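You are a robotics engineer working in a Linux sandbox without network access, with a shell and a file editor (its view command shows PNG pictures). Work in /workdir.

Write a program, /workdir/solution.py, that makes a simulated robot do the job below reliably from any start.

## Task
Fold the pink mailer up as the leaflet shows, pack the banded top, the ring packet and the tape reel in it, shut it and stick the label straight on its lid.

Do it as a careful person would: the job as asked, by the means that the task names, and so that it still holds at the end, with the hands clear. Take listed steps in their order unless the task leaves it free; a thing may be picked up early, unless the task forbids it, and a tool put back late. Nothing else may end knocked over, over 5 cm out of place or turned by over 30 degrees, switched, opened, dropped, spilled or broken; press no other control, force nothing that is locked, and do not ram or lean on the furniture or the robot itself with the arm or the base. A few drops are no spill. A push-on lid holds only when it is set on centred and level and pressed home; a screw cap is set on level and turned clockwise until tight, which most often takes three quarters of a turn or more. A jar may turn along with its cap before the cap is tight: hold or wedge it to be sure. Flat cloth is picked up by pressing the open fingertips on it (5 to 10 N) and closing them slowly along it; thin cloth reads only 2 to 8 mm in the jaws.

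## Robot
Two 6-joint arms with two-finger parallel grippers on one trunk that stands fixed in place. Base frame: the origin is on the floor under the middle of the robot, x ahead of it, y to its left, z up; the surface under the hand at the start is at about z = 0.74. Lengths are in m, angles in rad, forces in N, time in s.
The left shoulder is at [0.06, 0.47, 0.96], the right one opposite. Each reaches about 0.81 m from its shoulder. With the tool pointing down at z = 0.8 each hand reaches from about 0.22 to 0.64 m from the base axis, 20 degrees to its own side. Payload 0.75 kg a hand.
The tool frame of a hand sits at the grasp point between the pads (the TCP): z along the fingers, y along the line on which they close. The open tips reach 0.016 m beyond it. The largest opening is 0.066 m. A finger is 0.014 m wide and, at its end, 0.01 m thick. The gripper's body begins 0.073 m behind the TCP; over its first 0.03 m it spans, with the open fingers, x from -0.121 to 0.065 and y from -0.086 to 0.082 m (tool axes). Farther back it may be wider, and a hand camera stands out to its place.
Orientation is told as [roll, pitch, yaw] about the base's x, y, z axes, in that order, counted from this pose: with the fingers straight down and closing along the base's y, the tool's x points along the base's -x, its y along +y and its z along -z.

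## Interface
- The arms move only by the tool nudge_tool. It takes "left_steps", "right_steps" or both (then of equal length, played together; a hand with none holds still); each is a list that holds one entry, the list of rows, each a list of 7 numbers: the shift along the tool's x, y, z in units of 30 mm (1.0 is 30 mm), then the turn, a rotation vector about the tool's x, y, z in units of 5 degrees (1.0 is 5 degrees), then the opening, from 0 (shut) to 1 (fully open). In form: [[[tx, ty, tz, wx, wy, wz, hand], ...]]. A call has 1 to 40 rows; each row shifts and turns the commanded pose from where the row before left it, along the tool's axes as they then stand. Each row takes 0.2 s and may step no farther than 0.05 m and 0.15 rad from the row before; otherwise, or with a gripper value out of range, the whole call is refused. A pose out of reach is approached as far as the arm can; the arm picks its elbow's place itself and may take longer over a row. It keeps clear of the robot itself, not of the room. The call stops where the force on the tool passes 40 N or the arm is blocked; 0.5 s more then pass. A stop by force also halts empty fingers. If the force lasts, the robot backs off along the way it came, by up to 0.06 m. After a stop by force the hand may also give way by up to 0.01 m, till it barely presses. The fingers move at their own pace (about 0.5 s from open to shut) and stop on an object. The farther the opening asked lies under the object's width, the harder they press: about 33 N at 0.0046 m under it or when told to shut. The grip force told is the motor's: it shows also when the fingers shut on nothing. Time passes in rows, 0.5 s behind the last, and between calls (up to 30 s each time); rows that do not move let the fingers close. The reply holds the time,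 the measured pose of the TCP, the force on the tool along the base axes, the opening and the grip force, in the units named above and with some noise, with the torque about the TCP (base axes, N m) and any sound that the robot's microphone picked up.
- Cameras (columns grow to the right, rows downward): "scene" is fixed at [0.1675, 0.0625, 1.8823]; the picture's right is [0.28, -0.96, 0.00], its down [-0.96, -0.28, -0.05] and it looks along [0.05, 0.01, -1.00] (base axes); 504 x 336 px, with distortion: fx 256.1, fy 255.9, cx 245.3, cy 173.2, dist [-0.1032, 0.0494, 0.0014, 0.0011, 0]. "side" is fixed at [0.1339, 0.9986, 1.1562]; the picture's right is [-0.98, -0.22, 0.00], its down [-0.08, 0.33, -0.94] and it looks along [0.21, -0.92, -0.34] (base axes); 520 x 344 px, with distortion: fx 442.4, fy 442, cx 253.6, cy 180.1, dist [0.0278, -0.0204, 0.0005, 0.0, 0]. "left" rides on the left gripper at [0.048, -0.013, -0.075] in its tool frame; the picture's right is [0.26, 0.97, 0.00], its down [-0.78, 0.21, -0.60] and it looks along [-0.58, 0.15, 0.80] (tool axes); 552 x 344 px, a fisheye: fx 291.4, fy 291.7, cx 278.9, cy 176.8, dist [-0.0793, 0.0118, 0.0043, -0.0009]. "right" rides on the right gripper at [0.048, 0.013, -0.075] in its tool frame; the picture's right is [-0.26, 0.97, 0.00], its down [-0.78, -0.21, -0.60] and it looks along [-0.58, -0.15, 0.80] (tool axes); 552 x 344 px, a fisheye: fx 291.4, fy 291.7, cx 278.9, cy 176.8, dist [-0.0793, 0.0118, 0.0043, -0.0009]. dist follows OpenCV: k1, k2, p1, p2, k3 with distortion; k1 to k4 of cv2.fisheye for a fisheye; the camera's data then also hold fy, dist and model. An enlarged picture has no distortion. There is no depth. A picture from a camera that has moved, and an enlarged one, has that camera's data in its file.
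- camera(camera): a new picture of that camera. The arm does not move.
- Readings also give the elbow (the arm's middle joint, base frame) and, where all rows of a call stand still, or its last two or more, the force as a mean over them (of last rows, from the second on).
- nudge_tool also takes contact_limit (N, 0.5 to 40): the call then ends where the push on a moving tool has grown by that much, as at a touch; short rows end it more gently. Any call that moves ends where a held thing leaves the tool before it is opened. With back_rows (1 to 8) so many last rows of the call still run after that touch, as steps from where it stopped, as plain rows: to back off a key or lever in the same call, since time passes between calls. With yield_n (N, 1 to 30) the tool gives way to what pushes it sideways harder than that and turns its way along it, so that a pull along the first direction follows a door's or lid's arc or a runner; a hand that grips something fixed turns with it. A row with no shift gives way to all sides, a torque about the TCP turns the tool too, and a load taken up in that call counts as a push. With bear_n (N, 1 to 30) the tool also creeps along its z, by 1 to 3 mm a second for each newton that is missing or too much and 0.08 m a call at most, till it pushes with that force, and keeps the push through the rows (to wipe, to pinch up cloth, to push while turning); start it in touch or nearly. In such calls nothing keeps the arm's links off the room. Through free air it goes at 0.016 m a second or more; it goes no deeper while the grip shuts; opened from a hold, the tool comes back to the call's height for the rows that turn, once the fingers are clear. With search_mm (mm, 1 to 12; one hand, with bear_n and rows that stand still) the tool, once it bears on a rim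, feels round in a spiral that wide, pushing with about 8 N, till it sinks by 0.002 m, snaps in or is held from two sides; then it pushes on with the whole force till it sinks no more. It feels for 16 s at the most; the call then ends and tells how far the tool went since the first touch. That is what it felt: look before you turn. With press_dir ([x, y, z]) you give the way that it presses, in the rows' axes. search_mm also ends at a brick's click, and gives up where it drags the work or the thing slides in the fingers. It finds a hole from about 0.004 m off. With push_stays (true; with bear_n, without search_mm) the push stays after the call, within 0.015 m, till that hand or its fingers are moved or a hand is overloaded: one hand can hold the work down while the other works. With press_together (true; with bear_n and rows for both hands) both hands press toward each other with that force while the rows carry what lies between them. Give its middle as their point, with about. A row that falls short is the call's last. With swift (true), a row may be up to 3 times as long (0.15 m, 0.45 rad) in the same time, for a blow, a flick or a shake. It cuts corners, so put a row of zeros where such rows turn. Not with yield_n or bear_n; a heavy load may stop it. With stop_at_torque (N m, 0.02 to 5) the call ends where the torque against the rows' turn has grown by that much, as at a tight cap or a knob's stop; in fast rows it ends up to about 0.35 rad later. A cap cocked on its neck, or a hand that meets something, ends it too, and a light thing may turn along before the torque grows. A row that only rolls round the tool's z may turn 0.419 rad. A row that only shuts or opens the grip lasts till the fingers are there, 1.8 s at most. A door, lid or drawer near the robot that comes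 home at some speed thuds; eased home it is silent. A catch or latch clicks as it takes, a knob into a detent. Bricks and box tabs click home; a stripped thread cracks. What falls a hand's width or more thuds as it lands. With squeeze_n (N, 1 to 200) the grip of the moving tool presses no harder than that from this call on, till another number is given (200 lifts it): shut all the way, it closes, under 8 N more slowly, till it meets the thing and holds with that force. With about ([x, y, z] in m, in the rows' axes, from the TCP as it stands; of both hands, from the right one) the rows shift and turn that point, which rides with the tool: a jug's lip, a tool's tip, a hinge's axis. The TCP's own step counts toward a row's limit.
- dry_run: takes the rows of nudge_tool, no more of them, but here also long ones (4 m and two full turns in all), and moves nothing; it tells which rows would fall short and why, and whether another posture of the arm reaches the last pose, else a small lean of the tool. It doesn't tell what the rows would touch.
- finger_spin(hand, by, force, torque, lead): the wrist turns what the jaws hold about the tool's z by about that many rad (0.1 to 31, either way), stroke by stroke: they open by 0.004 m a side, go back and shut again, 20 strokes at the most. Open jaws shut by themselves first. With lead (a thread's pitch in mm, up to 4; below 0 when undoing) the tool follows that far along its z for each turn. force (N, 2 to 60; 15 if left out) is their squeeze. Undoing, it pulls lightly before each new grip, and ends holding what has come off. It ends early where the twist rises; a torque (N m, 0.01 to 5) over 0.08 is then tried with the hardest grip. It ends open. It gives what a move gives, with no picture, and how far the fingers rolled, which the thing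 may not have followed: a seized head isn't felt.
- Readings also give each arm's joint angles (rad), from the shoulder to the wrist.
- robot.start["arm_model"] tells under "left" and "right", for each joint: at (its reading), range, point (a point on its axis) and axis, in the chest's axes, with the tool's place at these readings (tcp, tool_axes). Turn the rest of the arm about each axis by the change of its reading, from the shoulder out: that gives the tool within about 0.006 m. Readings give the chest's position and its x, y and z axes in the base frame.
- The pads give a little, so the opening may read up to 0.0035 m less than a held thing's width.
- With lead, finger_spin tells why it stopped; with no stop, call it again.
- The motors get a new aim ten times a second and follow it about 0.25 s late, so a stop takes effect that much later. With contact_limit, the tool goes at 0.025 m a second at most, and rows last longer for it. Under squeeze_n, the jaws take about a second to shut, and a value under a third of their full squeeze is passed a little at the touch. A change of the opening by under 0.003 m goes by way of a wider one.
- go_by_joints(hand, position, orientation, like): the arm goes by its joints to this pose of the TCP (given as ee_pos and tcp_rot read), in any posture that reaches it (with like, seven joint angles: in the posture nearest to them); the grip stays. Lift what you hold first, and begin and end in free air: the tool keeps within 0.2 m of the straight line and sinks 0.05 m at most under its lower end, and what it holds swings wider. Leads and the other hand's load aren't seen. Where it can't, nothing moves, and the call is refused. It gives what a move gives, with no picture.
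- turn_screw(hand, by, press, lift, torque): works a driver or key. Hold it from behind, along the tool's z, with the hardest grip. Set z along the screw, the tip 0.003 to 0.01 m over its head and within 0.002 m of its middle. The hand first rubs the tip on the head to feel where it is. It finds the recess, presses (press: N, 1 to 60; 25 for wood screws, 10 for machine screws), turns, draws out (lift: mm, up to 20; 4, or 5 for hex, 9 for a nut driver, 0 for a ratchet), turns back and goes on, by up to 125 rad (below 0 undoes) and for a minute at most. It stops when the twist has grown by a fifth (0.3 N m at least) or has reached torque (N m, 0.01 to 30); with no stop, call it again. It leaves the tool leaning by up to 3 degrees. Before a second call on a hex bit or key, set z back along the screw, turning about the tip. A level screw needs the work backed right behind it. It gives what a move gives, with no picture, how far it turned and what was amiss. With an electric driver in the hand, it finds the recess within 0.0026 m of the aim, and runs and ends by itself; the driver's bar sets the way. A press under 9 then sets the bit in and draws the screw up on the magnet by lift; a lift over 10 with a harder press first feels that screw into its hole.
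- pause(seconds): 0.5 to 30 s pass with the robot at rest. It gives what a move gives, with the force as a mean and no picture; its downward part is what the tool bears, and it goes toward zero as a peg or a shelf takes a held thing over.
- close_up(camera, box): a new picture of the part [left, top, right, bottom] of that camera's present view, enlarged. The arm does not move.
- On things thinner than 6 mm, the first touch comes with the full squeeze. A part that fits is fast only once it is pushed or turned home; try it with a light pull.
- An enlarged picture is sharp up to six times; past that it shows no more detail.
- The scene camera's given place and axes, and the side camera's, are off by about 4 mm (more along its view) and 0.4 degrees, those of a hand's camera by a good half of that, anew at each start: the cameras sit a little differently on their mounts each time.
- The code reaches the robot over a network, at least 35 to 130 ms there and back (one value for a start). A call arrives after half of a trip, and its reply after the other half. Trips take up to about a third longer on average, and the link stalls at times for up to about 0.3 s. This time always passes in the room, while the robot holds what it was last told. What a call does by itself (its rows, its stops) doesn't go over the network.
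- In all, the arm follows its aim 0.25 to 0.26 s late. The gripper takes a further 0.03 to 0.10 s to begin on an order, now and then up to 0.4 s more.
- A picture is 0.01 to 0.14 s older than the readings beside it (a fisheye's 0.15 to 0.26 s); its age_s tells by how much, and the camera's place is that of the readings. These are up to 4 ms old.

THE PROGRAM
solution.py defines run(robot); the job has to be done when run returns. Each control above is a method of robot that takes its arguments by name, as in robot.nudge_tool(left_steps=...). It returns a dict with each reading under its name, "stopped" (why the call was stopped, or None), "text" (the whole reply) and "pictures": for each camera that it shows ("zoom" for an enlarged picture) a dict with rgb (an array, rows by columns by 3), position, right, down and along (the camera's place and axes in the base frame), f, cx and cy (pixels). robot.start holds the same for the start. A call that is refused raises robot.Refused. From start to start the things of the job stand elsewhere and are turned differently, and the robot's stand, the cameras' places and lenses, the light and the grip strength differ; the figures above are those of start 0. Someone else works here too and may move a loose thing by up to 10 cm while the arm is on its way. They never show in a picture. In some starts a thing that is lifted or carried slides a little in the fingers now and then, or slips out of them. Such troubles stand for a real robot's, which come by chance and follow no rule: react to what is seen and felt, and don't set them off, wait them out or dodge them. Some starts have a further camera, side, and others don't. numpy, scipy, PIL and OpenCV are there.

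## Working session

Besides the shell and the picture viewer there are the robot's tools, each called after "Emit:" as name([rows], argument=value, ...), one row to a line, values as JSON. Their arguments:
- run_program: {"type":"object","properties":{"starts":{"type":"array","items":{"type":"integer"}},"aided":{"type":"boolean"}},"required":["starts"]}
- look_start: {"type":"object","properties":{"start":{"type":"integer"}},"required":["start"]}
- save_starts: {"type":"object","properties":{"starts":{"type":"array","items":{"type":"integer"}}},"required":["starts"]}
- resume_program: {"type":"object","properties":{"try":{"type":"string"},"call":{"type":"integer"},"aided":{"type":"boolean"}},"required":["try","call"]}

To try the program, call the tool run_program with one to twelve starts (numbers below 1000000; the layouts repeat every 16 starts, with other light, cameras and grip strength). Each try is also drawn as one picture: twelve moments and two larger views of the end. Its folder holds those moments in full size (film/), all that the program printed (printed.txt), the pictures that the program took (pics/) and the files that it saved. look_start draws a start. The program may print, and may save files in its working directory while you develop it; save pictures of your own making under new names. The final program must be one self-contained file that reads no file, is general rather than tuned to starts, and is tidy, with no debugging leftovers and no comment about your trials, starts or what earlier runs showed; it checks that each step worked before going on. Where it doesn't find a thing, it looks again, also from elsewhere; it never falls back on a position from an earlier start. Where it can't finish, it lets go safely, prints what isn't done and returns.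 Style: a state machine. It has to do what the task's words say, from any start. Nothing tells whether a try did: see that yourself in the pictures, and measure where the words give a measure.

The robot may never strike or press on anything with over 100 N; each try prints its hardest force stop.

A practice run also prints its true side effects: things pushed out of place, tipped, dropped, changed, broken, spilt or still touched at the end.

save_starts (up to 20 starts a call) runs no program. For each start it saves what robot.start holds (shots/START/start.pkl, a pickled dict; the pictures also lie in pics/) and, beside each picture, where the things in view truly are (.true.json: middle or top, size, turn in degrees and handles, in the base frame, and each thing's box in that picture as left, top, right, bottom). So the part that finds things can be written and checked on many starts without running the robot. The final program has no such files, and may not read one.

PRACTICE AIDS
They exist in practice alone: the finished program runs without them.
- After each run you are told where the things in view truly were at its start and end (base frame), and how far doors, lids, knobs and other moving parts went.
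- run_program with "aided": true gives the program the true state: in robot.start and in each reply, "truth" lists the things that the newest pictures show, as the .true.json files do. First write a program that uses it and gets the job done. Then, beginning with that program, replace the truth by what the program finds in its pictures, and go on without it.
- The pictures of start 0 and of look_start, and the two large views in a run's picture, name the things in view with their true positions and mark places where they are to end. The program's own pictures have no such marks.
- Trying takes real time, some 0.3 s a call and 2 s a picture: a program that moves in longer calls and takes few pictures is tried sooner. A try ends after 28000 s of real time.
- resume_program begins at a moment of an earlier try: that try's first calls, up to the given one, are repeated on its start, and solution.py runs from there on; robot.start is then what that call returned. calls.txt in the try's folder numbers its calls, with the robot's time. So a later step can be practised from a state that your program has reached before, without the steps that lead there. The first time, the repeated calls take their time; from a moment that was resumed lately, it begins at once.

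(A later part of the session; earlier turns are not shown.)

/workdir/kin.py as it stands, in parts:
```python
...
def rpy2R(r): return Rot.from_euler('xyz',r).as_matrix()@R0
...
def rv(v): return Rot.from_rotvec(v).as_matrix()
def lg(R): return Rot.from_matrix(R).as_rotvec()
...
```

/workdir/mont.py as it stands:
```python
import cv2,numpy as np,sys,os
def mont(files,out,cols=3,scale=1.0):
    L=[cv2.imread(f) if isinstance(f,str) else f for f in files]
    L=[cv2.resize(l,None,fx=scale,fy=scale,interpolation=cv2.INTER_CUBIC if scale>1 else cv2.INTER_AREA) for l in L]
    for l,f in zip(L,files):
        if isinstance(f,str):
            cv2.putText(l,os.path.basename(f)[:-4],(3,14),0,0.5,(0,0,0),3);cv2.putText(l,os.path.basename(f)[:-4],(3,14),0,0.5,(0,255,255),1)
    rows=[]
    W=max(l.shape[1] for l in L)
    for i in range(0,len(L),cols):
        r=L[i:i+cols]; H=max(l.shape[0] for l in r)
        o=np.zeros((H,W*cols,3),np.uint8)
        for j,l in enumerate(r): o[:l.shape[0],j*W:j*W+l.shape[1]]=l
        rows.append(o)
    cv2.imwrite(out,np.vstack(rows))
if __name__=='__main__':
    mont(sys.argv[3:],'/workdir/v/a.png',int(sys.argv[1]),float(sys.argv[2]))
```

Emit:
run_program(starts=[5,9,12], aided=true)

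```text
start 5: the program ran to its end; ended at 156 s after 138 calls; force stops 0; side effects: none; picture: runs/006_start5/film.png
truly, at the start (base frame, m): pink mailer middle [0.334, 0.048, 0.741], turned -101.0 degrees; banded top middle [0.447, 0.372, 0.757], turned -83.0 degrees; pink mailer inside top [0.338, 0.047, 0.743], turned -101.0 degrees; ring packet middle [0.372, 0.389, 0.757], turned -95.0 degrees; tape reel middle [0.304, 0.341, 0.757], turned -87.0 degrees; label middle [0.325, -0.325, 0.815], turned -90.0 degrees; small green board middle [0.378, 0.369, 0.744], turned -87.0 degrees; pink mailer left inner wall middle [0.373, 0.243, 0.741], turned to 0.0 degrees (shut 90.0, open 0.0); pink mailer left wall top middle [0.365, 0.205, 0.741], turned to 0.0 degrees (shut 90.0, open 0.0); pink mailer right outer wall middle [0.31, -0.07, 0.741], turned to -0.0 degrees (shut 90.0, open 0.0); pink mailer right front ear middle [0.232, -0.035, 0.741], turned to -0.0 degrees (shut 90.0, open 0.0); pink mailer right wall top middle [0.302, -0.109, 0.741], turned to 0.0 degrees (shut 90.0, open 0.0); pink mailer front wall middle [0.25, 0.065, 0.741], turned to -0.0 degrees (shut 90.0, open 0.0); pink mailer left outer wall middle [0.357, 0.166, 0.741], turned to -0.0 degrees (shut 90.0, open 0.0); pink mailer right back ear middle [0.396, -0.068, 0.741], turned to 0.0 degrees (shut 90.0, open 0.0); pink mailer right inner wall middle [0.295, -0.147, 0.741], turned to 0.0 degrees (shut 90.0, open 0.0)
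truly, at the end (base frame, m): pink mailer middle [0.334, 0.048, 0.741], turned -101.0 degrees; banded top middle [0.447, 0.372, 0.757], turned -83.0 degrees; pink mailer inside top [0.338, 0.047, 0.743], turned -101.0 degrees; ring packet middle [0.372, 0.389, 0.757], turned -95.0 degrees; tape reel middle [0.304, 0.341, 0.757], turned -87.0 degrees; label middle [0.325, -0.325, 0.815], turned -90.0 degrees; label feeder middle [0.365, -0.325, 0.777], turned -90.0 degrees; small green board middle [0.378, 0.369, 0.744], turned -87.0 degrees; pink mailer left inner wall middle [0.373, 0.243, 0.741], turned to 0.0 degrees (shut 90.0, open 0.0); pink mailer left wall top middle [0.365, 0.205, 0.741], turned to 0.0 degrees (shut 90.0, open 0.0); skirt on a hanger middle [0.548, -0.725, 1.092], turned -178.0 degrees; pink mailer right inner wall middle [0.295, -0.147, 0.741], turned to 0.0 degrees (shut 90.0, open 0.0); pink mailer left front ear middle [0.271, 0.164, 0.741], turned to -0.0 degrees (shut 90.0, open 0.0); pink mailer left outer wall middle [0.357, 0.166, 0.741], turned to -0.0 degrees (shut 90.0, open 0.0); pink mailer right wall top middle [0.302, -0.109, 0.741], turned to 0.0 degrees (shut 90.0, open 0.0)
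truly, parts that move: pink mailer left inner wall turns from 90 (shut) to 0 (open) degrees: 0 at the start, 0 to 0 on the way, 0 at the end; pink mailer left wall top turns from 90 (shut) to 0 (open) degrees: 0 at the start, 0 to 0 on the way, 0 at the end; pink mailer right outer wall turns from 90 (shut) to 0 (open) degrees: -0 at the start, -0 to -0 on the way, -0 at the end; pink mailer right front ear turns from 90 (shut) to 0 (open) degrees: -0 at the start, -0 to -0 on the way, -0 at the end; pink mailer right wall top turns from 90 (shut) to 0 (open) degrees: 0 at the start, 0 to 0 on the way, 0 at the end; pink mailer front wall turns from 90 (shut) to 0 (open) degrees: -0 at the start, -0 to -0 on the way, -0 at the end; pink mailer left outer wall turns from 90 (shut) to 0 (open) degrees: -0 at the start, -0 to -0 on the way, -0 at the end; pink mailer right back ear turns from 90 (shut) to 0 (open) degrees: 0 at the start, 0 to 0 on the way, 0 at the end

start 9: the program ran to its end; ended at 158 s after 136 calls; force stops 0; side effects: none; picture: runs/006_start9/film.png
truly, at the start (base frame, m): pink mailer middle [0.355, 0.087, 0.741], turned -82.0 degrees; banded top middle [0.426, 0.525, 0.754], turned 14.0 degrees; pink mailer inside top [0.359, 0.087, 0.743], turned -82.0 degrees; ring packet middle [0.505, 0.423, 0.757], turned -113.0 degrees; tape reel middle [0.426, 0.398, 0.757], turned -105.0 degrees; label middle [0.375, -0.325, 0.815], turned -90.0 degrees; pink mailer front wall middle [0.27, 0.075, 0.741], turned to -0.0 degrees (shut 90.0, open 0.0); pink mailer right front ear middle [0.285, -0.025, 0.741], turned to -0.0 degrees (shut 90.0, open 0.0); pink mailer right outer wall middle [0.371, -0.032, 0.741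], turned to -0.0 degrees (shut 90.0, open 0.0); pink mailer right wall top middle [0.377, -0.072, 0.741], turned to 0.0 degrees (shut 90.0, open 0.0); pink mailer left front ear middle [0.257, 0.176, 0.741], turned to -0.0 degrees (shut 90.0, open 0.0); pink mailer right inner wall middle [0.382, -0.11, 0.741], turned to 0.0 degrees (shut 90.0, open 0.0); pink mailer right back ear middle [0.452, -0.002, 0.741], turned to 0.0 degrees (shut 90.0, open 0.0); pink mailer back wall middle [0.439, 0.098, 0.741], turned to -0.0 degrees (shut 90.0, open 0.0); pink mailer left outer wall middle [0.338, 0.206, 0.741], turned to -0.0 degrees (shut 90.0, open 0.0); pink mailer left back ear middle [0.424, 0.199, 0.741], turned to 0.0 degrees (shut 90.0, open 0.0)
truly, at the end (base frame, m): pink mailer middle [0.355, 0.087, 0.741], turned -82.0 degrees; banded top middle [0.426, 0.525, 0.754], turned 14.0 degrees; pink mailer inside top [0.359, 0.087, 0.743], turned -82.0 degrees; ring packet middle [0.505, 0.423, 0.757], turned -113.0 degrees; tape reel middle [0.426, 0.398, 0.757], turned -105.0 degrees; label middle [0.375, -0.325, 0.815], turned -90.0 degrees; label feeder middle [0.415, -0.325, 0.777], turned -90.0 degrees; pink mailer left inner wall middle [0.327, 0.284, 0.741], turned to 0.0 degrees (shut 90.0, open 0.0); small green board middle [0.505, 0.402, 0.744], turned -105.0 degrees; pink mailer left wall top middle [0.333, 0.245, 0.741], turned to 0.0 degrees (shut 90.0, open 0.0); pink mailer left outer wall middle [0.338, 0.206, 0.741], turned to -0.0 degrees (shut 90.0, open 0.0); pink mailer left front ear middle [0.257, 0.176, 0.741], turned to -0.0 degrees (shut 90.0, open 0.0); pink mailer left back ear middle [0.424, 0.199, 0.741], turned to 0.0 degrees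 (shut 90.0, open 0.0); skirt on a hanger middle [0.598, -0.725, 1.092], turned -178.0 degrees; pink mailer left lid wing middle [0.508, 0.207, 0.741], turned to 0.0 degrees (shut 90.0, open 0.0); pink mailer right inner wall middle [0.382, -0.11, 0.741], turned to 0.0 degrees (shut 90.0, open 0.0)
truly, parts that move: pink mailer front wall turns from 90 (shut) to 0 (open) degrees: -0 at the start, -0 to -0 on the way, -0 at the end; pink mailer right front ear turns from 90 (shut) to 0 (open) degrees: -0 at the start, -0 to -0 on the way, -0 at the end; pink mailer right outer wall turns from 90 (shut) to 0 (open) degrees: -0 at the start, -0 to -0 on the way, -0 at the end; pink mailer right wall top turns from 90 (shut) to 0 (open) degrees: 0 at the start, 0 to 0 on the way, 0 at the end; pink mailer left front ear turns from 90 (shut) to 0 (open) degrees: -0 at the start, -0 to -0 on the way, -0 at the end; pink mailer right inner wall turns from 90 (shut) to 0 (open) degrees: 0 at the start, 0 to 0 on the way, 0 at the end; pink mailer right back ear turns from 90 (shut) to 0 (open) degrees: 0 at the start, 0 to 0 on the way, 0 at the end; pink mailer back wall turns from 90 (shut) to 0 (open) degrees: -0 at the start, -0 to -0 on the way, -0 at the end
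15 right hand would fall short: row 10 (row 10: joint 2 at its end (1 is at the shoulder); short by 0.003 m and 0.017 rad; no clear posture reaches the last pose from here; it does with the tool turned by [0.227, -0.087, -0.122] rad about the base axes)

start 12: the program ran to its end; ended at 160 s after 138 calls; force stops 0; side effects: none; picture: runs/006_start12/film.png
truly, at the start (base frame, m): pink mailer middle [0.313, -0.024, 0.741], turned -114.0 degrees; banded top middle [0.413, 0.353, 0.757], turned -89.0 degrees; pink mailer inside top [0.317, -0.026, 0.743], turned -114.0 degrees; ring packet middle [0.278, 0.512, 0.748], turned 108.0 degrees; tape reel middle [0.267, 0.335, 0.757], turned -93.0 degrees; label middle [0.274, -0.325, 0.815], turned -90.0 degrees; small green board middle [0.343, 0.356, 0.744], turned -93.0 degrees; pink mailer front wall middle [0.236, 0.011, 0.741], turned to -0.0 degrees (shut 90.0, open 0.0); pink mailer right outer wall middle [0.264, -0.134, 0.741], turned to -0.0 degrees (shut 90.0, open 0.0); pink mailer back wall middle [0.392, -0.06, 0.741], turned to -0.0 degrees (shut 90.0, open 0.0); pink mailer right front ear middle [0.195, -0.082, 0.741], turned to -0.0 degrees (shut 90.0, open 0.0); pink mailer right back ear middle [0.348, -0.151, 0.741], turned to 0.0 degrees (shut 90.0, open 0.0); pink mailer right wall top middle [0.248, -0.17, 0.741], turned to 0.0 degrees (shut 90.0, open 0.0); pink mailer left front ear middle [0.279, 0.103, 0.741], turned to -0.0 degrees (shut 90.0, open 0.0); pink mailer left outer wall middle [0.363, 0.085, 0.741], turned to -0.0 degrees (shut 90.0, open 0.0); pink mailer left back ear middle [0.432, 0.034, 0.741], turned to 0.0 degrees (shut 90.0, open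 0.0)
truly, at the end (base frame, m): pink mailer middle [0.313, -0.024, 0.741], turned -114.0 degrees; banded top middle [0.413, 0.353, 0.757], turned -89.0 degrees; pink mailer inside top [0.317, -0.026, 0.743], turned -114.0 degrees; ring packet middle [0.278, 0.512, 0.748], turned 108.0 degrees; tape reel middle [0.267, 0.335, 0.757], turned -93.0 degrees; label middle [0.274, -0.325, 0.815], turned -90.0 degrees; label feeder middle [0.315, -0.325, 0.777], turned -90.0 degrees; small green board middle [0.343, 0.356, 0.744], turned -93.0 degrees; skirt on a hanger middle [0.498, -0.725, 1.092], turned -178.0 degrees; pink mailer right inner wall middle [0.232, -0.205, 0.741], turned to 0.0 degrees (shut 90.0, open 0.0); pink mailer right wall top middle [0.248, -0.17, 0.741], turned to 0.0 degrees (shut 90.0, open 0.0); pink mailer right lid wing middle [0.426, -0.183, 0.741], turned to 0.0 degrees (shut 90.0, open 0.0); pink mailer right back ear middle [0.348, -0.151, 0.741], turned to 0.0 degrees (shut 90.0, open 0.0); pink mailer right outer wall middle [0.264, -0.134, 0.741], turned to -0.0 degrees (shut 90.0, open 0.0); pink mailer left inner wall middle [0.395, 0.157, 0.741], turned to 0.0 degrees (shut 90.0, open 0.0); blouse on a hanger middle [0.494, -0.803, 1.118], turned 178.0 degrees
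truly, parts that move: pink mailer front wall turns from 90 (shut) to 0 (open) degrees: -0 at the start, -0 to -0 on the way, -0 at the end; pink mailer right outer wall turns from 90 (shut) to 0 (open) degrees: -0 at the start, -0 to -0 on the way, -0 at the end; pink mailer back wall turns from 90 (shut) to 0 (open) degrees: -0 at the start, -0 to -0 on the way, -0 at the end; pink mailer right front ear turns from 90 (shut) to 0 (open) degrees: -0 at the start, -0 to -0 on the way, -0 at the end; pink mailer right back ear turns from 90 (shut) to 0 (open) degrees: 0 at the start, 0 to 0 on the way, 0 at the end; pink mailer right wall top turns from 90 (shut) to 0 (open) degrees: 0 at the start, 0 to 0 on the way, 0 at the end; pink mailer left front ear turns from 90 (shut) to 0 (open) degrees: -0 at the start, -0 to -0 on the way, -0 at the end; pink mailer left outer wall turns from 90 (shut) to 0 (open) degrees: -0 at the start, -0 to -0 on the way, -0 at the end
```

```bash
cd /workdir; ls runs; P=$(ls -d runs/*start5 | tail -1)/pics; python3 mont.py 4 0.85 $(ls $P/*right.png | tail -n +2 | head -8) $(ls $P/*left.png | tail -n +2| head -8)
```

```text
002_start5
003_start5
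004_start5
005_start5
006_start12
006_start5
006_start9
```

View /workdir/v/a.png

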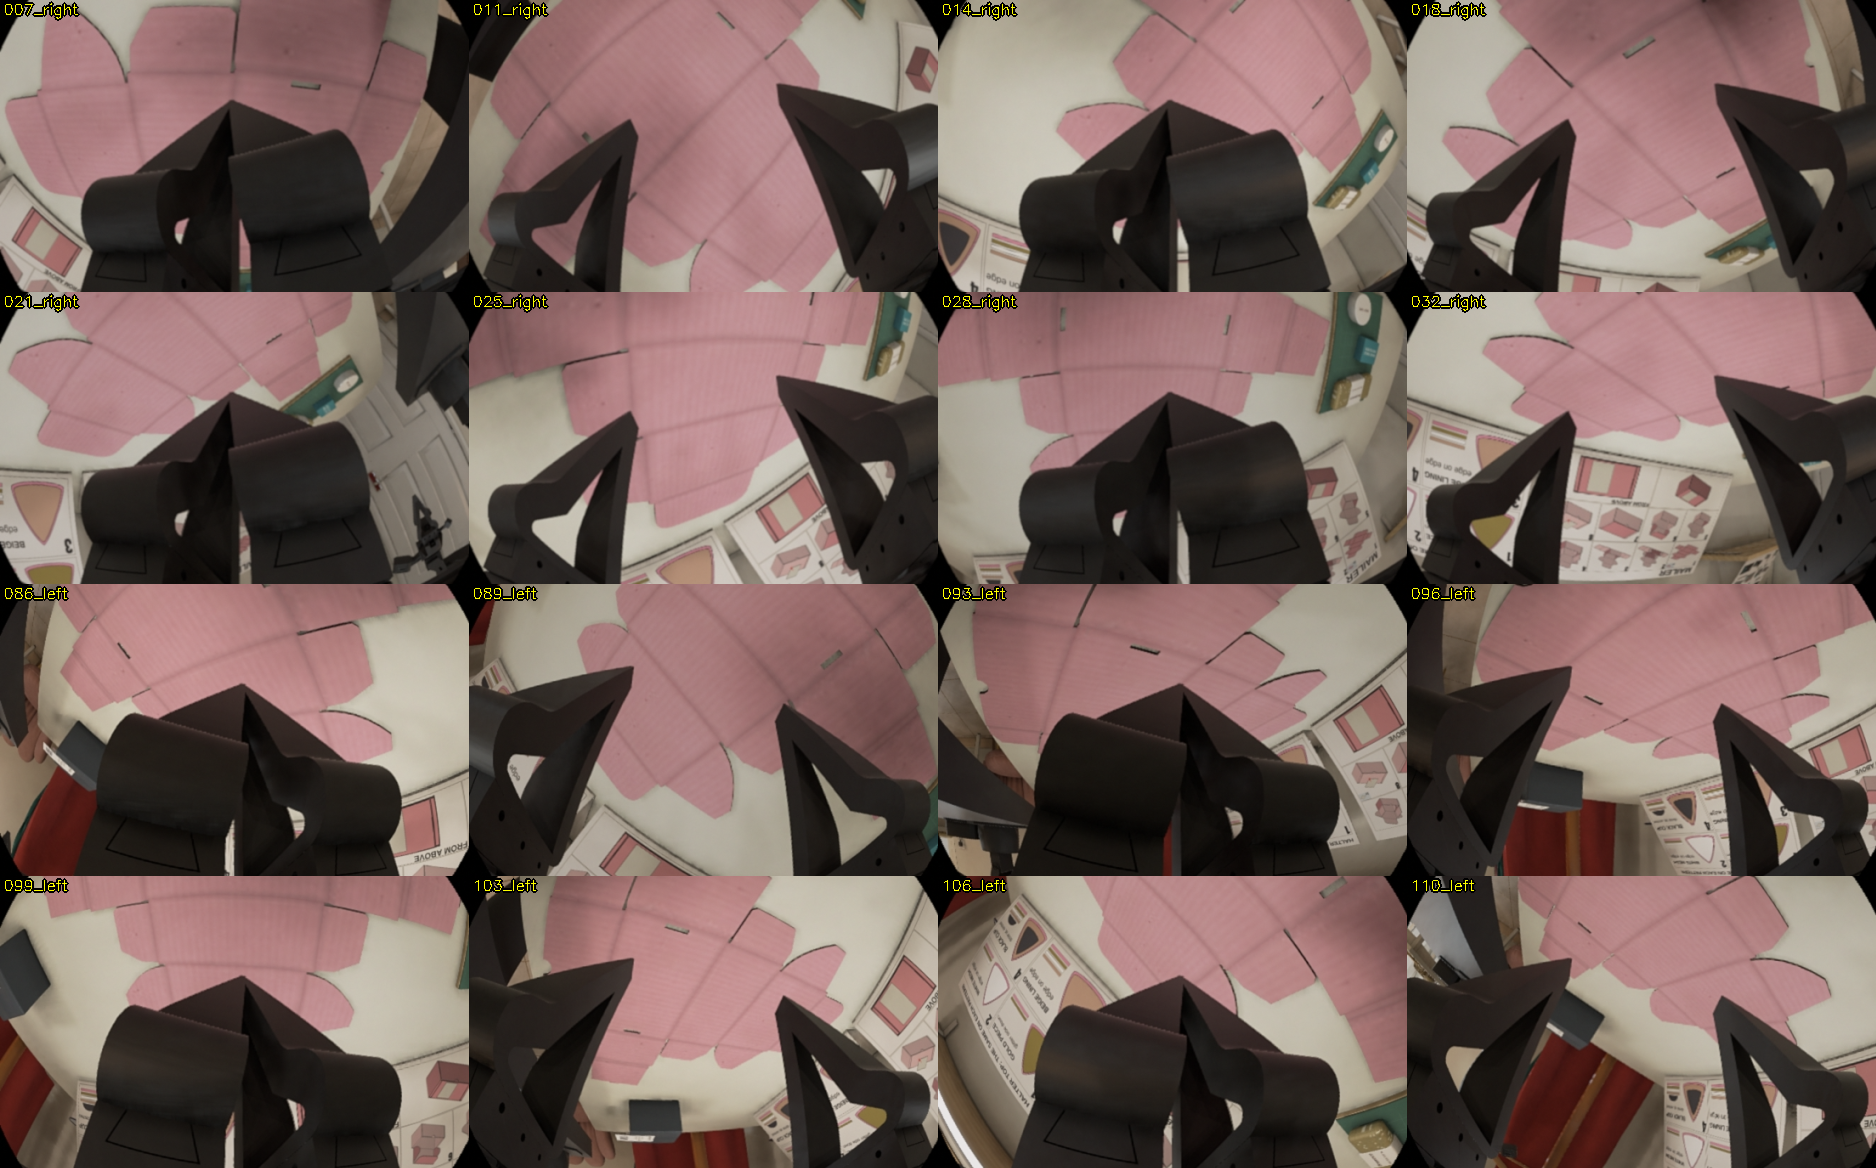

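```bash
cd /workdir; cat > vis.py <<'EOF'
from kin import *
import cv2
from scipy.ndimage import map_coordinates
def camR(p):
    u,_,vt=np.linalg.svd(np.array([p['right'],p['down'],p['along']]).T); return u@vt
def projc(p,X):
    m=p.get('model'); fy=p.get('fy',p['f'])
    if m=='fisheye':
        r=np.hypot(X[...,0],X[...,1])+1e-12; t=np.arctan2(r,X[...,2]); k=p['dist']; t=np.minimum(t,1.4)
        s=t*(1+k[0]*t**2+k[1]*t**4+k[2]*t**6+k[3]*t**8)/r; x,y=X[...,0]*s,X[...,1]*s
    else:
        z=np.maximum(X[...,2],1e-3); x,y=X[...,0]/z,X[...,1]/z
        if m=='radial':
            k=p['dist']; r2=x*x+y*y; s=1+k[0]*r2+k[1]*r2**2+k[4]*r2**3
            x,y=x*s+2*k[2]*x*y+k[3]*(r2+2*x*x),y*s+k[2]*(r2+2*y*y)+2*k[3]*x*y
    return np.stack([p['f']*x+p['cx'],fy*y+p['cy']],-1)
def proj(p,P,R=None,t=None):
    R=camR(p) if R is None else R; t=p['position'] if t is None else t
    return projc(p,(np.asarray(P)-t)@R)
def mframe(m):
    a=np.radians(m['yaw']); return np.array(m['centre'])*[1,1,0]+[0,0,0.74],rv([0,0,a])
EOF
python3 - <<'EOF'
import cv2,numpy as np
im=cv2.imread('/workdir/v/blank.png').astype(float)
d=(im[...,2]-im[...,1])/(im.sum(2)+1)
m=(d>0.055).astype(np.uint8)
n,l,st,_=cv2.connectedComponentsWithStats(m); m=(l==l[985,840]).astype(np.uint8)
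cs,_=cv2.findContours(m,cv2.RETR_CCOMP,cv2.CHAIN_APPROX_NONE)
for c in cs:
    if len(c)<60: continue
    a=cv2.approxPolyDP(c,1.5,True)[:,0].astype(float)
    a=(a-[839.7,987])*[1/3/1.005,-1/3/1.003]
    th=np.radians(0.33); a=a@np.array([[np.cos(th),np.sin(th)],[-np.sin(th),np.cos(th)]])
    print(np.round(a,1).tolist())
EOF
```

```text
[[-233.0, 43.5], [-233.1, 11.3], [-236.1, 8.6], [-236.0, -7.3], [-233.3, -10.0], [-233.2, -42.6], [-160.2, -45.5], [-157.2, -46.1], [-156.8, -49.4], [-155.8, -50.1], [-93.8, -50.4], [-88.5, -50.0], [-83.9, -48.7], [-80.9, -50.0], [-81.5, -51.7], [-118.7, -50.9], [-120.3, -51.2], [-124.6, -55.9], [-124.7, -102.7], [-123.3, -104.4], [-99.1, -118.2], [-82.5, -119.1], [-81.1, -119.8], [-80.5, -121.4], [-12.1, -121.4], [-9.5, -115.4], [-6.2, -112.4], [0.4, -110.7], [5.1, -112.3], [7.7, -114.6], [10.7, -121.2], [79.1, -121.5], [80.7, -119.5], [99.3, -118.1], [120.8, -106.0], [123.7, -103.3], [123.8, -55.8], [119.5, -51.5], [98.6, -51.3], [82.3, -52.0], [80.3, -51.4], [80.0, -50.4], [80.7, -49.7], [84.0, -49.0], [87.6, -50.3], [155.6, -50.3], [156.9, -46.3], [228.9, -43.5], [232.9, -42.5], [233.0, -10.3], [236.0, -6.9], [235.9, 7.7], [232.9, 10.6], [232.7, 43.5], [157.0, 46.4], [155.7, 50.7], [98.3, 50.7], [90.7, 51.4], [83.1, 49.3], [80.4, 50.6], [80.4, 51.6], [81.4, 52.3], [119.5, 52.2], [124.2, 57.2], [123.9, 104.4], [99.3, 118.9], [81.3, 119.8], [78.3, 123.1], [73.7, 122.7], [72.4, 124.0], [73.7, 125.1], [82.0, 125.8], [94.2, 129.8], [104.1, 135.2], [119.3, 147.2], [135.1, 164.3], [135.3, 186.9], [72.9, 210.1], [72.5, 215.8], [71.2, 217.1], [67.8, 217.1], [66.8, 218.1], [66.9, 262.9], [65.2, 270.2], [59.5, 277.8], [53.2, 281.8], [45.2, 283.4], [-46.0, 283.2], [-54.6, 281.2], [-61.2, 276.2], [-65.5, 269.5], [-67.1, 261.5], [-66.8, 218.3],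 [-67.8, 217.3], [-72.5, 216.3], [-73.1, 214.9], [-73.1, 210.0], [-135.3, 187.0], [-135.2, 164.1], [-125.2, 152.5], [-113.8, 141.9], [-102.8, 134.3], [-92.5, 129.1], [-82.2, 125.8], [-73.6, 125.2], [-72.9, 124.5], [-73.6, 122.9], [-78.9, 122.8], [-81.9, 119.8], [-100.1, 118.7], [-124.2, 104.3], [-124.3, 56.8], [-120.3, 52.5], [-81.5, 52.7], [-80.8, 52.0], [-81.5, 50.0], [-84.8, 49.7], [-89.4, 51.3], [-155.8, 50.9], [-156.7, 50.3], [-156.7, 47.6], [-157.7, 46.6], [-193.5, 45.7]]
[[77.6, 11.1], [78.7, 7.1], [78.4, -9.9], [77.8, -10.5], [74.5, -10.5], [73.8, -9.9], [73.7, 10.1]]
[[-76.9, 11.5], [-74.3, 10.5], [-74.1, -9.4], [-75.1, -10.4], [-78.1, -10.4], [-79.1, -9.4], [-79.2, 10.5]]
```

```bash
cd /workdir; cat >> vis.py <<'EOF'
HALF=[(0,-110.6),(5.6,-112.2),(9.5,-115.8),(11,-121.3),(80,-121.3),None,(81,-119.4),(99.2,-118.1),(124,-103.8),(124,-55.8),(120,-51.5),None,
 (125,-50.4),(156.3,-50.4),None,(157,-46.3),(232.8,-43),(232.8,-11),None,(232.8,11),(232.8,43),(157,46.3),None,(156.3,50.4),(125,50.4),None,
 (120,52),(124,56.5),(124,104),(99.4,118.5),(82,119.6),None,(76,125),(82,125.7),(93,129.3),(103.4,134.7),(113.8,142),(125,152.4),(135.2,164.2),(135.2,187),(73,210),None,
 (67,219),(67,262),(65.3,269.8),(60.5,277),(53.5,281.6),(45.5,283.3),(0,283.3)]
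def outline(step=4):
    P=[];N=[]
    for a,b in zip(HALF,HALF[1:]):
        if a is None or b is None: continue
        a=np.array(a);b=np.array(b);L=np.linalg.norm(b-a);n=max(1,int(L/step));d=(b-a)/L
        for t in (np.arange(n)+.5)/n:
            for s in (1,-1):
                p=a+(b-a)*t; P.append([s*p[0],p[1],2.7]); N.append([s*d[1],-d[0],0])
    return np.array(P)/1000,np.array(N)
from scipy.optimize import least_squares
def feats(p):
    im=cv2.GaussianBlur(p['rgb'].astype(np.float32),(0,0),0.7)
    return (im[...,0]-im[...,1])/(im.mean(2)+20),im.mean(2)
def edges(p,F,q,n,w):
    s=np.arange(-w,w+.01,0.5); xy=q[:,None]+n[:,None]*s[None,:,None]
    H,W=F[0].shape
    ok=((xy[...,0]>2)&(xy[...,0]<W-3)&(xy[...,1]>2)&(xy[...,1]<H-3)).all(1)
    a=map_coordinates(F[0],[xy[...,1],xy[...,0]],order=1); b=map_coordinates(F[1],[xy[...,1],xy[...,0]],order=1)
    k=5
    g=a[:,:-2*k]-a[:,2*k:]; good=(b[:,2*k:]>70)&(b[:,:-2*k]>60)
    g=g*good
    i=np.argmax(g-0.0005*np.abs(s[k:-k]),1); r=np.arange(len(q)); gm=g[r,i]
    # half level crossing
    off=np.zeros(len(q))
    ab=a*(b+20)
    for j in r:
        seg=ab[j,i[j]:i[j]+2*k+1]; hi=seg[0];lo=seg[-1]
        off[j]=s[i[j]]+0.5*(np.clip((seg-lo)/(hi-lo+1e-6),0,1).sum()-0.5)
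    return off,ok&(gm>0.1)
def fitcam(p,P,N,R,t,ws=(30,20,12,8,6,6)):
    F=feats(p)
    for w in ws:
        q=proj(p,P,R,t); n=proj(p,P+N*1e-3,R,t)-q
        T=np.cross(N,[0,0,1]); tq=proj(p,P+T*1e-3,R,t)-q; nn=np.stack([tq[:,1],-tq[:,0]],1); nn/=np.linalg.norm(nn,axis=1)[:,None]+1e-12; nn*=np.sign((nn*n).sum(1))[:,None]
        off,ok=edges(p,F,q,nn,w); ok&=((P-t)@R)[:,2]>0.03
        tg=(q+nn*off[:,None])[ok]
        if ok.sum()<20: return None
        def f(x): return np.r_[((proj(p,P[ok],rv(x[:3])@R,t+x[3:])-tg)*nn[ok]).sum(1),x[:3]*3,x[3:]*30]
        r=least_squares(f,np.zeros(6),loss='soft_l1' if w>10 else 'cauchy',f_scale=w/10,x_scale=0.01)
        R=rv(r.x[:3])@R;t=t+r.x[3:]
    res=r.fun[:-6]; C=np.linalg.inv(r.jac.T@r.jac)*0.3**2*4
    return R,t,np.median(np.abs(res)),ok.sum(),C
EOF
cat > an2.py <<'EOF'
from vis import *
import sys
np.set_printoptions(precision=1,suppress=True,linewidth=220,formatter={'float':lambda x:f'{x:6.1f}'})
out={}
for D in ['runs/006_start5','runs/006_start9','runs/006_start12']:
    st,log=pickle.load(open(D+'/log.pkl','rb'))
    m=[t for t in st['truth'] if t['name']=='pink mailer'][0]; c,M=mframe(m)
    P,N=outline(); P=P@M.T+c; N=N@M.T
    print(D); out[D]=[]
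    for h,p,R,r,pr in log:
        pic=pr['pictures'][h]; R1=camR(pic); t1=pic['position']
        f=fitcam(pic,P,N,R1,t1)
        if f is None: print('none'); continue
        R2,t2,res,n,C=f
        Rt=rpy2R(r[h+'_tcp_rot']); pt=np.array(r[h+'_ee_pos'])
        dR=R2@R1.T; tip=pt+Rt[:,2]*0.016; tip2=dR@(tip-t1)+t2
        print(h,'n%3d res %.2f'%(n,res),'rot',np.degrees(lg(dR)),'toolrot',np.degrees(Rt.T@lg(dR)),'dtip',(tip2-tip)*1000,'sd',np.sqrt(np.diag(C))[3:]*1000,'camintool',Rt.T@(t1-pt)*1000)
        out[D].append((h,p,R,r,R1,t1,R2,t2,res,n,C))
pickle.dump(out,open('cal.pkl','wb'))
EOF
time python3 an2.py | head -70
```

```text
runs/006_start5
right n163 res 0.09 rot [  -0.3    0.9   -2.2] toolrot [  -0.7    0.1    2.3] dtip [   0.1   -3.7    3.3] sd [   0.2    0.2    0.1] camintool [  48.1   12.0  -74.6]
right n152 res 0.09 rot [  -0.3    1.7   -1.8] toolrot [   0.2    0.2    2.4] dtip [   0.1   -0.0    4.1] sd [   0.2    0.4    0.1] camintool [  47.3   12.9  -75.1]
right n169 res 0.07 rot [  -0.1    1.0   -2.0] toolrot [  -0.5    0.4    2.2] dtip [  -1.8   -1.7    3.4] sd [   0.4    0.3    0.3] camintool [  47.6   12.0  -74.6]
right n199 res 0.07 rot [  -0.1    0.9   -2.2] toolrot [  -0.4    0.4    2.3] dtip [  -1.3   -3.2    2.8] sd [   0.2    0.2    0.1] camintool [  47.9   12.1  -74.5]
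right n233 res 0.10 rot [   0.3    1.9   -1.5] toolrot [  -0.6    0.1    2.3] dtip [  -1.6   -4.0    1.6] sd [   0.2    0.3    0.3] camintool [  47.7   12.2  -75.0]
right n164 res 0.06 rot [   0.3    1.3   -2.0] toolrot [   0.0    0.3    2.4] dtip [  -2.3   -1.4    2.4] sd [   0.1    0.4    0.5] camintool [  47.4   12.2  -74.7]
right n143 res 0.12 rot [   0.2    0.9   -2.0] toolrot [  -0.1    0.3    2.1] dtip [  -2.8   -1.5    2.0] sd [   0.6    1.0    0.7] camintool [  47.2   12.1  -74.6]
right n162 res 0.09 rot [   0.7    1.0   -2.0] toolrot [  -0.0    0.4    2.3] dtip [  -1.6   -4.0    0.4] sd [   0.3    0.4    0.3] camintool [  47.9   11.9  -74.6]
right n172 res 0.09 rot [  -0.3    0.7   -2.1] toolrot [   0.2    0.1    2.2] dtip [  -0.9   -0.2    3.0] sd [   0.4    0.5    0.2] camintool [  46.9   12.6  -74.6]
right n172 res 0.08 rot [   0.6    0.7   -2.1] toolrot [   0.3   -0.2    2.3] dtip [  -0.7   -0.7    1.9] sd [   0.2    0.3    0.2] camintool [  47.3   12.4  -74.6]
right n184 res 0.10 rot [   0.4    1.1   -2.0] toolrot [  -0.2    0.4    2.3] dtip [  -1.6   -4.2    1.0] sd [   0.2    0.2    0.2] camintool [  47.6   12.1  -74.7]
right n167 res 0.08 rot [  -0.2    0.9   -2.0] toolrot [  -0.7    0.1    2.1] dtip [  -0.4   -5.4    2.4] sd [   0.7    0.4    0.4] camintool [  48.1   12.2  -74.4]
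right n111 res 0.09 rot [  -0.2    1.2   -2.1] toolrot [  -0.6    0.1    2.3] dtip [  -0.4   -5.3    1.6] sd [   0.9    0.4    0.3] camintool [  48.1   12.1  -74.9]
right n187 res 0.07 rot [   0.1    1.3   -1.9] toolrot [  -0.6    0.2    2.2] dtip [  -1.4   -4.1    1.8] sd [   0.4    0.3    0.2] camintool [  47.8   12.2  -74.8]
right n175 res 0.07 rot [   0.9    1.0   -1.8] toolrot [  -0.3    0.4    2.2] dtip [  -1.2   -5.6   -0.3] sd [   0.5    0.5    0.3] camintool [  48.1   12.5  -74.8]
right n162 res 0.13 rot [  -0.5    1.8   -1.3] toolrot [  -0.8   -0.2    2.1] dtip [   0.7   -5.7    2.1] sd [   0.6    0.3    0.2] camintool [  48.2   12.1  -75.1]
right n 76 res 0.20 rot [  -9.0    7.6   -8.6] toolrot [  11.2    3.1    8.8] dtip [  15.3   40.7    7.6] sd [   2.5    2.3    1.4] camintool [  47.1   12.5  -74.6]
right n168 res 0.09 rot [   0.2    1.3   -1.9] toolrot [  -0.6    0.1    2.2] dtip [  -1.0   -5.9    1.3] sd [   0.6    0.3    0.3] camintool [  48.1   12.2  -74.5]
right n157 res 0.08 rot [  -0.3    0.4   -2.2] toolrot [   0.3    0.0    2.2] dtip [  -0.4    0.7    2.7] sd [   0.3    0.8    0.3] camintool [  47.1   12.1  -74.9]
right n204 res 0.07 rot [  -0.4    0.5   -2.1] toolrot [   0.4    0.1    2.2] dtip [  -1.1    1.7    3.4] sd [   0.3    0.4    0.2] camintool [  47.0   12.7  -74.7]
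right n168 res 0.11 rot [   0.3    0.6   -2.2] toolrot [   0.3    0.1    2.2] dtip [  -2.5   -0.6    1.4] sd [   0.4    0.4    0.3] camintool [  47.3   12.6  -74.5]
right n177 res 0.10 rot [   0.2    1.1   -2.0] toolrot [  -0.4    0.3    2.3] dtip [  -2.0   -2.3    2.7] sd [   0.2    0.3    0.3] camintool [  47.8   12.3  -74.8]
left n162 res 0.14 rot [  -2.6   -0.8    5.0] toolrot [  -0.5   -3.7   -4.3] dtip [   0.1   -4.8    4.7] sd [   0.3    0.3    0.3] camintool [  47.7  -12.9  -75.3]
left n164 res 0.10 rot [  -2.5   -0.5    5.1] toolrot [   3.4   -1.9   -4.2] dtip [   1.3   -4.6    5.6] sd [   0.3    0.3    0.2] camintool [  48.2  -12.8  -75.2]
left n178 res 0.11 rot [  -0.5   -0.4    5.8] toolrot [  -3.1    1.1   -4.9] dtip [   2.2    7.9    2.5] sd [   0.2    0.2    0.2] camintool [  47.5  -12.9  -75.2]
left n213 res 0.10 rot [  -4.4    1.7    3.4] toolrot [   1.2   -2.6   -5.0] dtip [  -9.4   -8.6    4.6] sd [   0.3    0.5    0.2] camintool [  47.7  -13.0  -75.5]
left n159 res 0.11 rot [  -3.9   -0.5    3.7] toolrot [   2.8   -2.6   -3.9] dtip [  -5.1   -7.6    3.2] sd [   0.4    0.5    0.2] camintool [  48.2  -12.6  -75.4]
left n230 res 0.08 rot [  -3.8   -0.5    4.2] toolrot [  -1.5   -2.9   -4.6] dtip [  -3.4   -7.3    4.8] sd [   0.3    0.3    0.2] camintool [  47.5  -13.2  -75.8]
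left n113 res 0.06 rot [  -3.5   -0.5    4.8] toolrot [   1.6   -3.0   -5.0] dtip [   1.2    0.0    7.8] sd [   0.3    0.4    0.4] camintool [  47.9  -12.7  -75.6]
left n218 res 0.16 rot [  -0.8   -0.3    5.4] toolrot [  -2.8   -2.6   -3.9] dtip [   4.0   -0.2    2.5] sd [   0.5    0.2    0.4] camintool [  47.5  -13.2  -75.1]
left n 76 res 0.28 rot [  -5.4    0.2    4.7] toolrot [   5.7   -1.1   -4.3] dtip [   6.9   -1.8   -5.5] sd [   0.7    1.9    0.5] camintool [  48.2  -12.9  -75.2]
left n216 res 0.10 rot [  -4.5    0.2    3.6] toolrot [   1.6   -2.6   -4.9] dtip [  -6.8   -8.2    5.0] sd [   0.3    0.4    0.3] camintool [  47.9  -12.7  -75.5]
left n173 res 0.13 rot [  -4.7    0.9    2.7] toolrot [   1.0   -3.0   -4.4] dtip [  -8.4   -6.8    3.0] sd [   0.6    0.5    0.3] camintool [  47.7  -12.9  -75.5]
left n194 res 0.08 rot [  -3.4   -0.8    4.5] toolrot [   3.4   -1.4   -4.3] dtip [  -1.9   -7.3    4.5] sd [   0.2    0.3    0.2] camintool [  48.0  -13.1  -75.2]
left n160 res 0.10 rot [  -3.5   -0.6    4.1] toolrot [  -0.2   -3.4   -4.2] dtip [  -4.2   -8.1    4.1] sd [   0.4    0.5    0.3] camintool [  47.7  -12.8  -75.2]
left n221 res 0.11 rot [  -4.5    2.2    2.7] toolrot [   3.0    0.1   -4.8] dtip [ -12.7   -8.3    1.2] sd [   0.2    0.3    0.2] camintool [  47.6  -13.0  -75.7]
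left n134 res 0.08 rot [  -2.2   -0.1    5.2] toolrot [   3.6   -1.7   -4.0] dtip [   2.6   -3.1    4.9] sd [   0.6    0.6    0.2] camintool [  48.1  -12.7  -75.0]
left n219 res 0.07 rot [  -4.1    0.5    4.2] toolrot [   3.5   -0.7   -4.8] dtip [  -3.0   -7.6    7.3] sd [   0.2    0.4    0.2] camintool [  47.9  -12.7  -75.1]
left n190 res 0.14 rot [  -3.6   -0.2    4.3] toolrot [  -1.2   -3.2   -4.5] dtip [  -1.4   -4.8    6.2] sd [   0.4    0.5    0.3] camintool [  47.6  -13.0  -75.3]
left n222 res 0.08 rot [  -2.2   -0.6    5.5] toolrot [  -3.4    0.3   -4.9] dtip [   4.1    1.4    5.6] sd [   0.3    0.4    0.2] camintool [  47.5  -12.9  -75.2]
left n171 res 0.13 rot [  -2.5   -0.8    5.0] toolrot [  -0.5   -3.7   -4.2] dtip [   0.3   -4.8    3.9] sd [   0.4    0.4    0.4] camintool [  47.6  -13.1  -75.2]
left n186 res 0.09 rot [  -1.3   -0.6    5.8] toolrot [  -1.4   -3.0   -4.9] dtip [   2.0    5.5    3.6] sd [   0.2    0.3    0.2] camintool [  48.1  -13.0  -75.4]
left n131 res 0.10 rot [  -2.6   -0.9    5.0] toolrot [   3.7   -1.1   -4.2] dtip [   0.8   -5.2    4.5] sd [   0.4    0.4    0.2] camintool [  48.2  -12.6  -75.3]
left n181 res 0.07 rot [  -2.9   -0.8    4.8] toolrot [   3.2   -2.0   -4.2] dtip [  -1.0   -7.0    4.7] sd [   0.3    0.3    0.2] camintool [  47.9  -12.5  -75.2]
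runs/006_start9
right n183 res 0.10 rot [   0.9   -1.8    3.1] toolrot [   1.6   -0.5   -3.3] dtip [  -1.4    4.5   -0.9] sd [   0.2    0.2    0.2] camintool [  48.4   12.4  -74.9]
right n152 res 0.14 rot [   0.5   -3.0    2.0] toolrot [  -0.9   -0.9   -3.4] dtip [  -3.3    6.3    0.8] sd [   0.3    0.4    0.3] camintool [  47.0   12.2  -75.0]
right n143 res 0.08 rot [   0.9   -2.2    2.9] toolrot [   0.7   -1.7   -3.3] dtip [  -3.6    4.5   -0.3] sd [   0.4    0.3    0.4] camintool [  47.9   12.2  -74.7]
right n189 res 0.09 rot [   1.0   -1.9    3.0] toolrot [   0.7   -1.6   -3.3] dtip [  -3.5    4.7   -0.9] sd [   0.2    0.3    0.2] camintool [  48.0   11.9  -74.6]
right n209 res 0.11 rot [   0.4   -3.3    2.1] toolrot [   1.0   -1.1   -3.7] dtip [  -1.5    3.1   -0.7] sd [   0.6    0.4    0.4] camintool [  48.0   12.2  -75.0]
right n185 res 0.11 rot [   0.2   -2.9    2.5] toolrot [  -0.5   -1.6   -3.5] dtip [  -4.5    5.8    0.6] sd [   0.2    0.5    0.5] camintool [  47.4   12.0  -74.6]
right n156 res 0.13 rot [   0.8   -2.5    2.9] toolrot [  -0.7   -1.8   -3.4] dtip [  -6.1    5.3   -0.6] sd [   0.6    0.6    0.4] camintool [  47.5   12.0  -74.7]
right n163 res 0.11 rot [  -0.1   -1.9    3.3] toolrot [  -0.2   -1.6   -3.5] dtip [  -5.6    6.4    0.3] sd [   0.7    0.4    0.3] camintool [  47.8   11.9  -74.6]
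right n145 res 0.11 rot [   0.9   -2.0    2.8] toolrot [  -1.2   -0.9   -3.2] dtip [  -5.4    7.3   -0.4] sd [   0.4    2.0    0.3] camintool [  47.3   12.0  -74.8]
right n180 res 0.11 rot [  -0.1   -1.7    3.3] toolrot [  -1.5    0.1   -3.4] dtip [  -6.7    9.3    1.0] sd [   0.2    0.3    0.5] camintool [  47.4   12.1  -74.7]
right n156 res 0.12 rot [   0.4   -2.2    3.2] toolrot [   0.5   -1.7   -3.4] dtip [  -3.8    6.2   -0.1] sd [   0.2    0.2    0.2] camintool [  48.3   12.5  -75.0]
right n158 res 0.08 rot [   1.2   -1.7    3.2] toolrot [   1.5   -0.9   -3.3] dtip [  -2.5    3.5   -0.5] sd [   0.6    0.3    0.4] camintool [  48.5   12.6  -74.9]
right n120 res 0.07 rot [   0.9   -2.2    2.9] toolrot [   1.5   -0.5   -3.4] dtip [  -1.4    4.0    0.2] sd [   0.8    0.5    0.5] camintool [  48.2   12.6  -74.8]
right n176 res 0.09 rot [   0.5   -2.6    2.9] toolrot [   1.4   -1.0   -3.5] dtip [  -1.2    3.9   -0.0] sd [   0.4    0.4    0.4] camintool [  48.2   12.9  -74.7]
right n158 res 0.07 rot [  -0.2   -1.6    3.4] toolrot [   0.1   -1.8   -3.3] dtip [  -5.3    5.2    0.0] sd [   0.6    0.5    0.3] camintool [  48.1   12.4  -74.7]
right n114 res 0.08 rot [   0.6   -2.8    2.8] toolrot [  -1.4   -1.2   -3.6] dtip [  -6.4    5.4    0.5] sd [   0.5    0.6    0.4] camintool [  47.3   12.1  -74.7]
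right n163 res 0.06 rot [   0.6   -2.3    3.1] toolrot [   1.4   -1.0   -3.5] dtip [  -1.7    3.7    0.8] sd [   0.5    0.4    0.4] camintool [  48.5   12.7  -74.8]
right n149 res 0.09 rot [   1.2   -1.4    3.1] toolrot [  -1.6   -0.4   -3.2] dtip [  -5.3    6.8   -1.3] sd [   0.2    0.9    0.2] camintool [  47.1   12.3  -74.9]
right n175 res 0.09 rot [   0.8   -1.6    2.9] toolrot [  -1.2   -0.8   -3.1] dtip [  -5.3    6.8   -0.6] sd [   0.4    0.4    0.2] camintool [  47.2   12.3  -74.9]
right n172 res 0.10 rot [   0.3   -2.0    3.2] toolrot [  -1.3   -1.1   -3.4] dtip [  -5.7    6.8   -0.5] sd [   0.3    0.4    0.3] camintool [  47.6   12.2  -75.1]
right n176 res 0.10 rot [   0.5   -2.3    2.9] toolrot [   0.6   -1.5   -3.4] dtip [  -3.7    4.8    0.1] sd [   0.2    0.2    0.4] camintool [  47.9   12.1  -74.8]
left n120 res 0.16 rot [   0.6   -2.7   -0.6] toolrot [  -2.4   -0.7    1.4] dtip [   0.6   -1.3   -1.0] sd [   0.3    0.4    0.4] camintool [  47.8  -12.9  -75.1]
left n114 res 0.11 rot [   0.5   -2.6    0.2] toolrot [  -0.0   -2.6    0.9] dtip [   0.4    0.2   -2.0] sd [   0.5    0.6    0.4] camintool [  48.1  -12.6  -75.2]
left n158 res 0.33 rot [   2.5   -2.1   -0.7] toolrot [  -1.4    2.0    2.2] dtip [  -2.3    4.0   -1.0] sd [   0.4    0.3    0.3] camintool [  47.7  -12.9  -75.5]
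real	0m8.859s
user	0m7.775s
sys	0m1.207s
```

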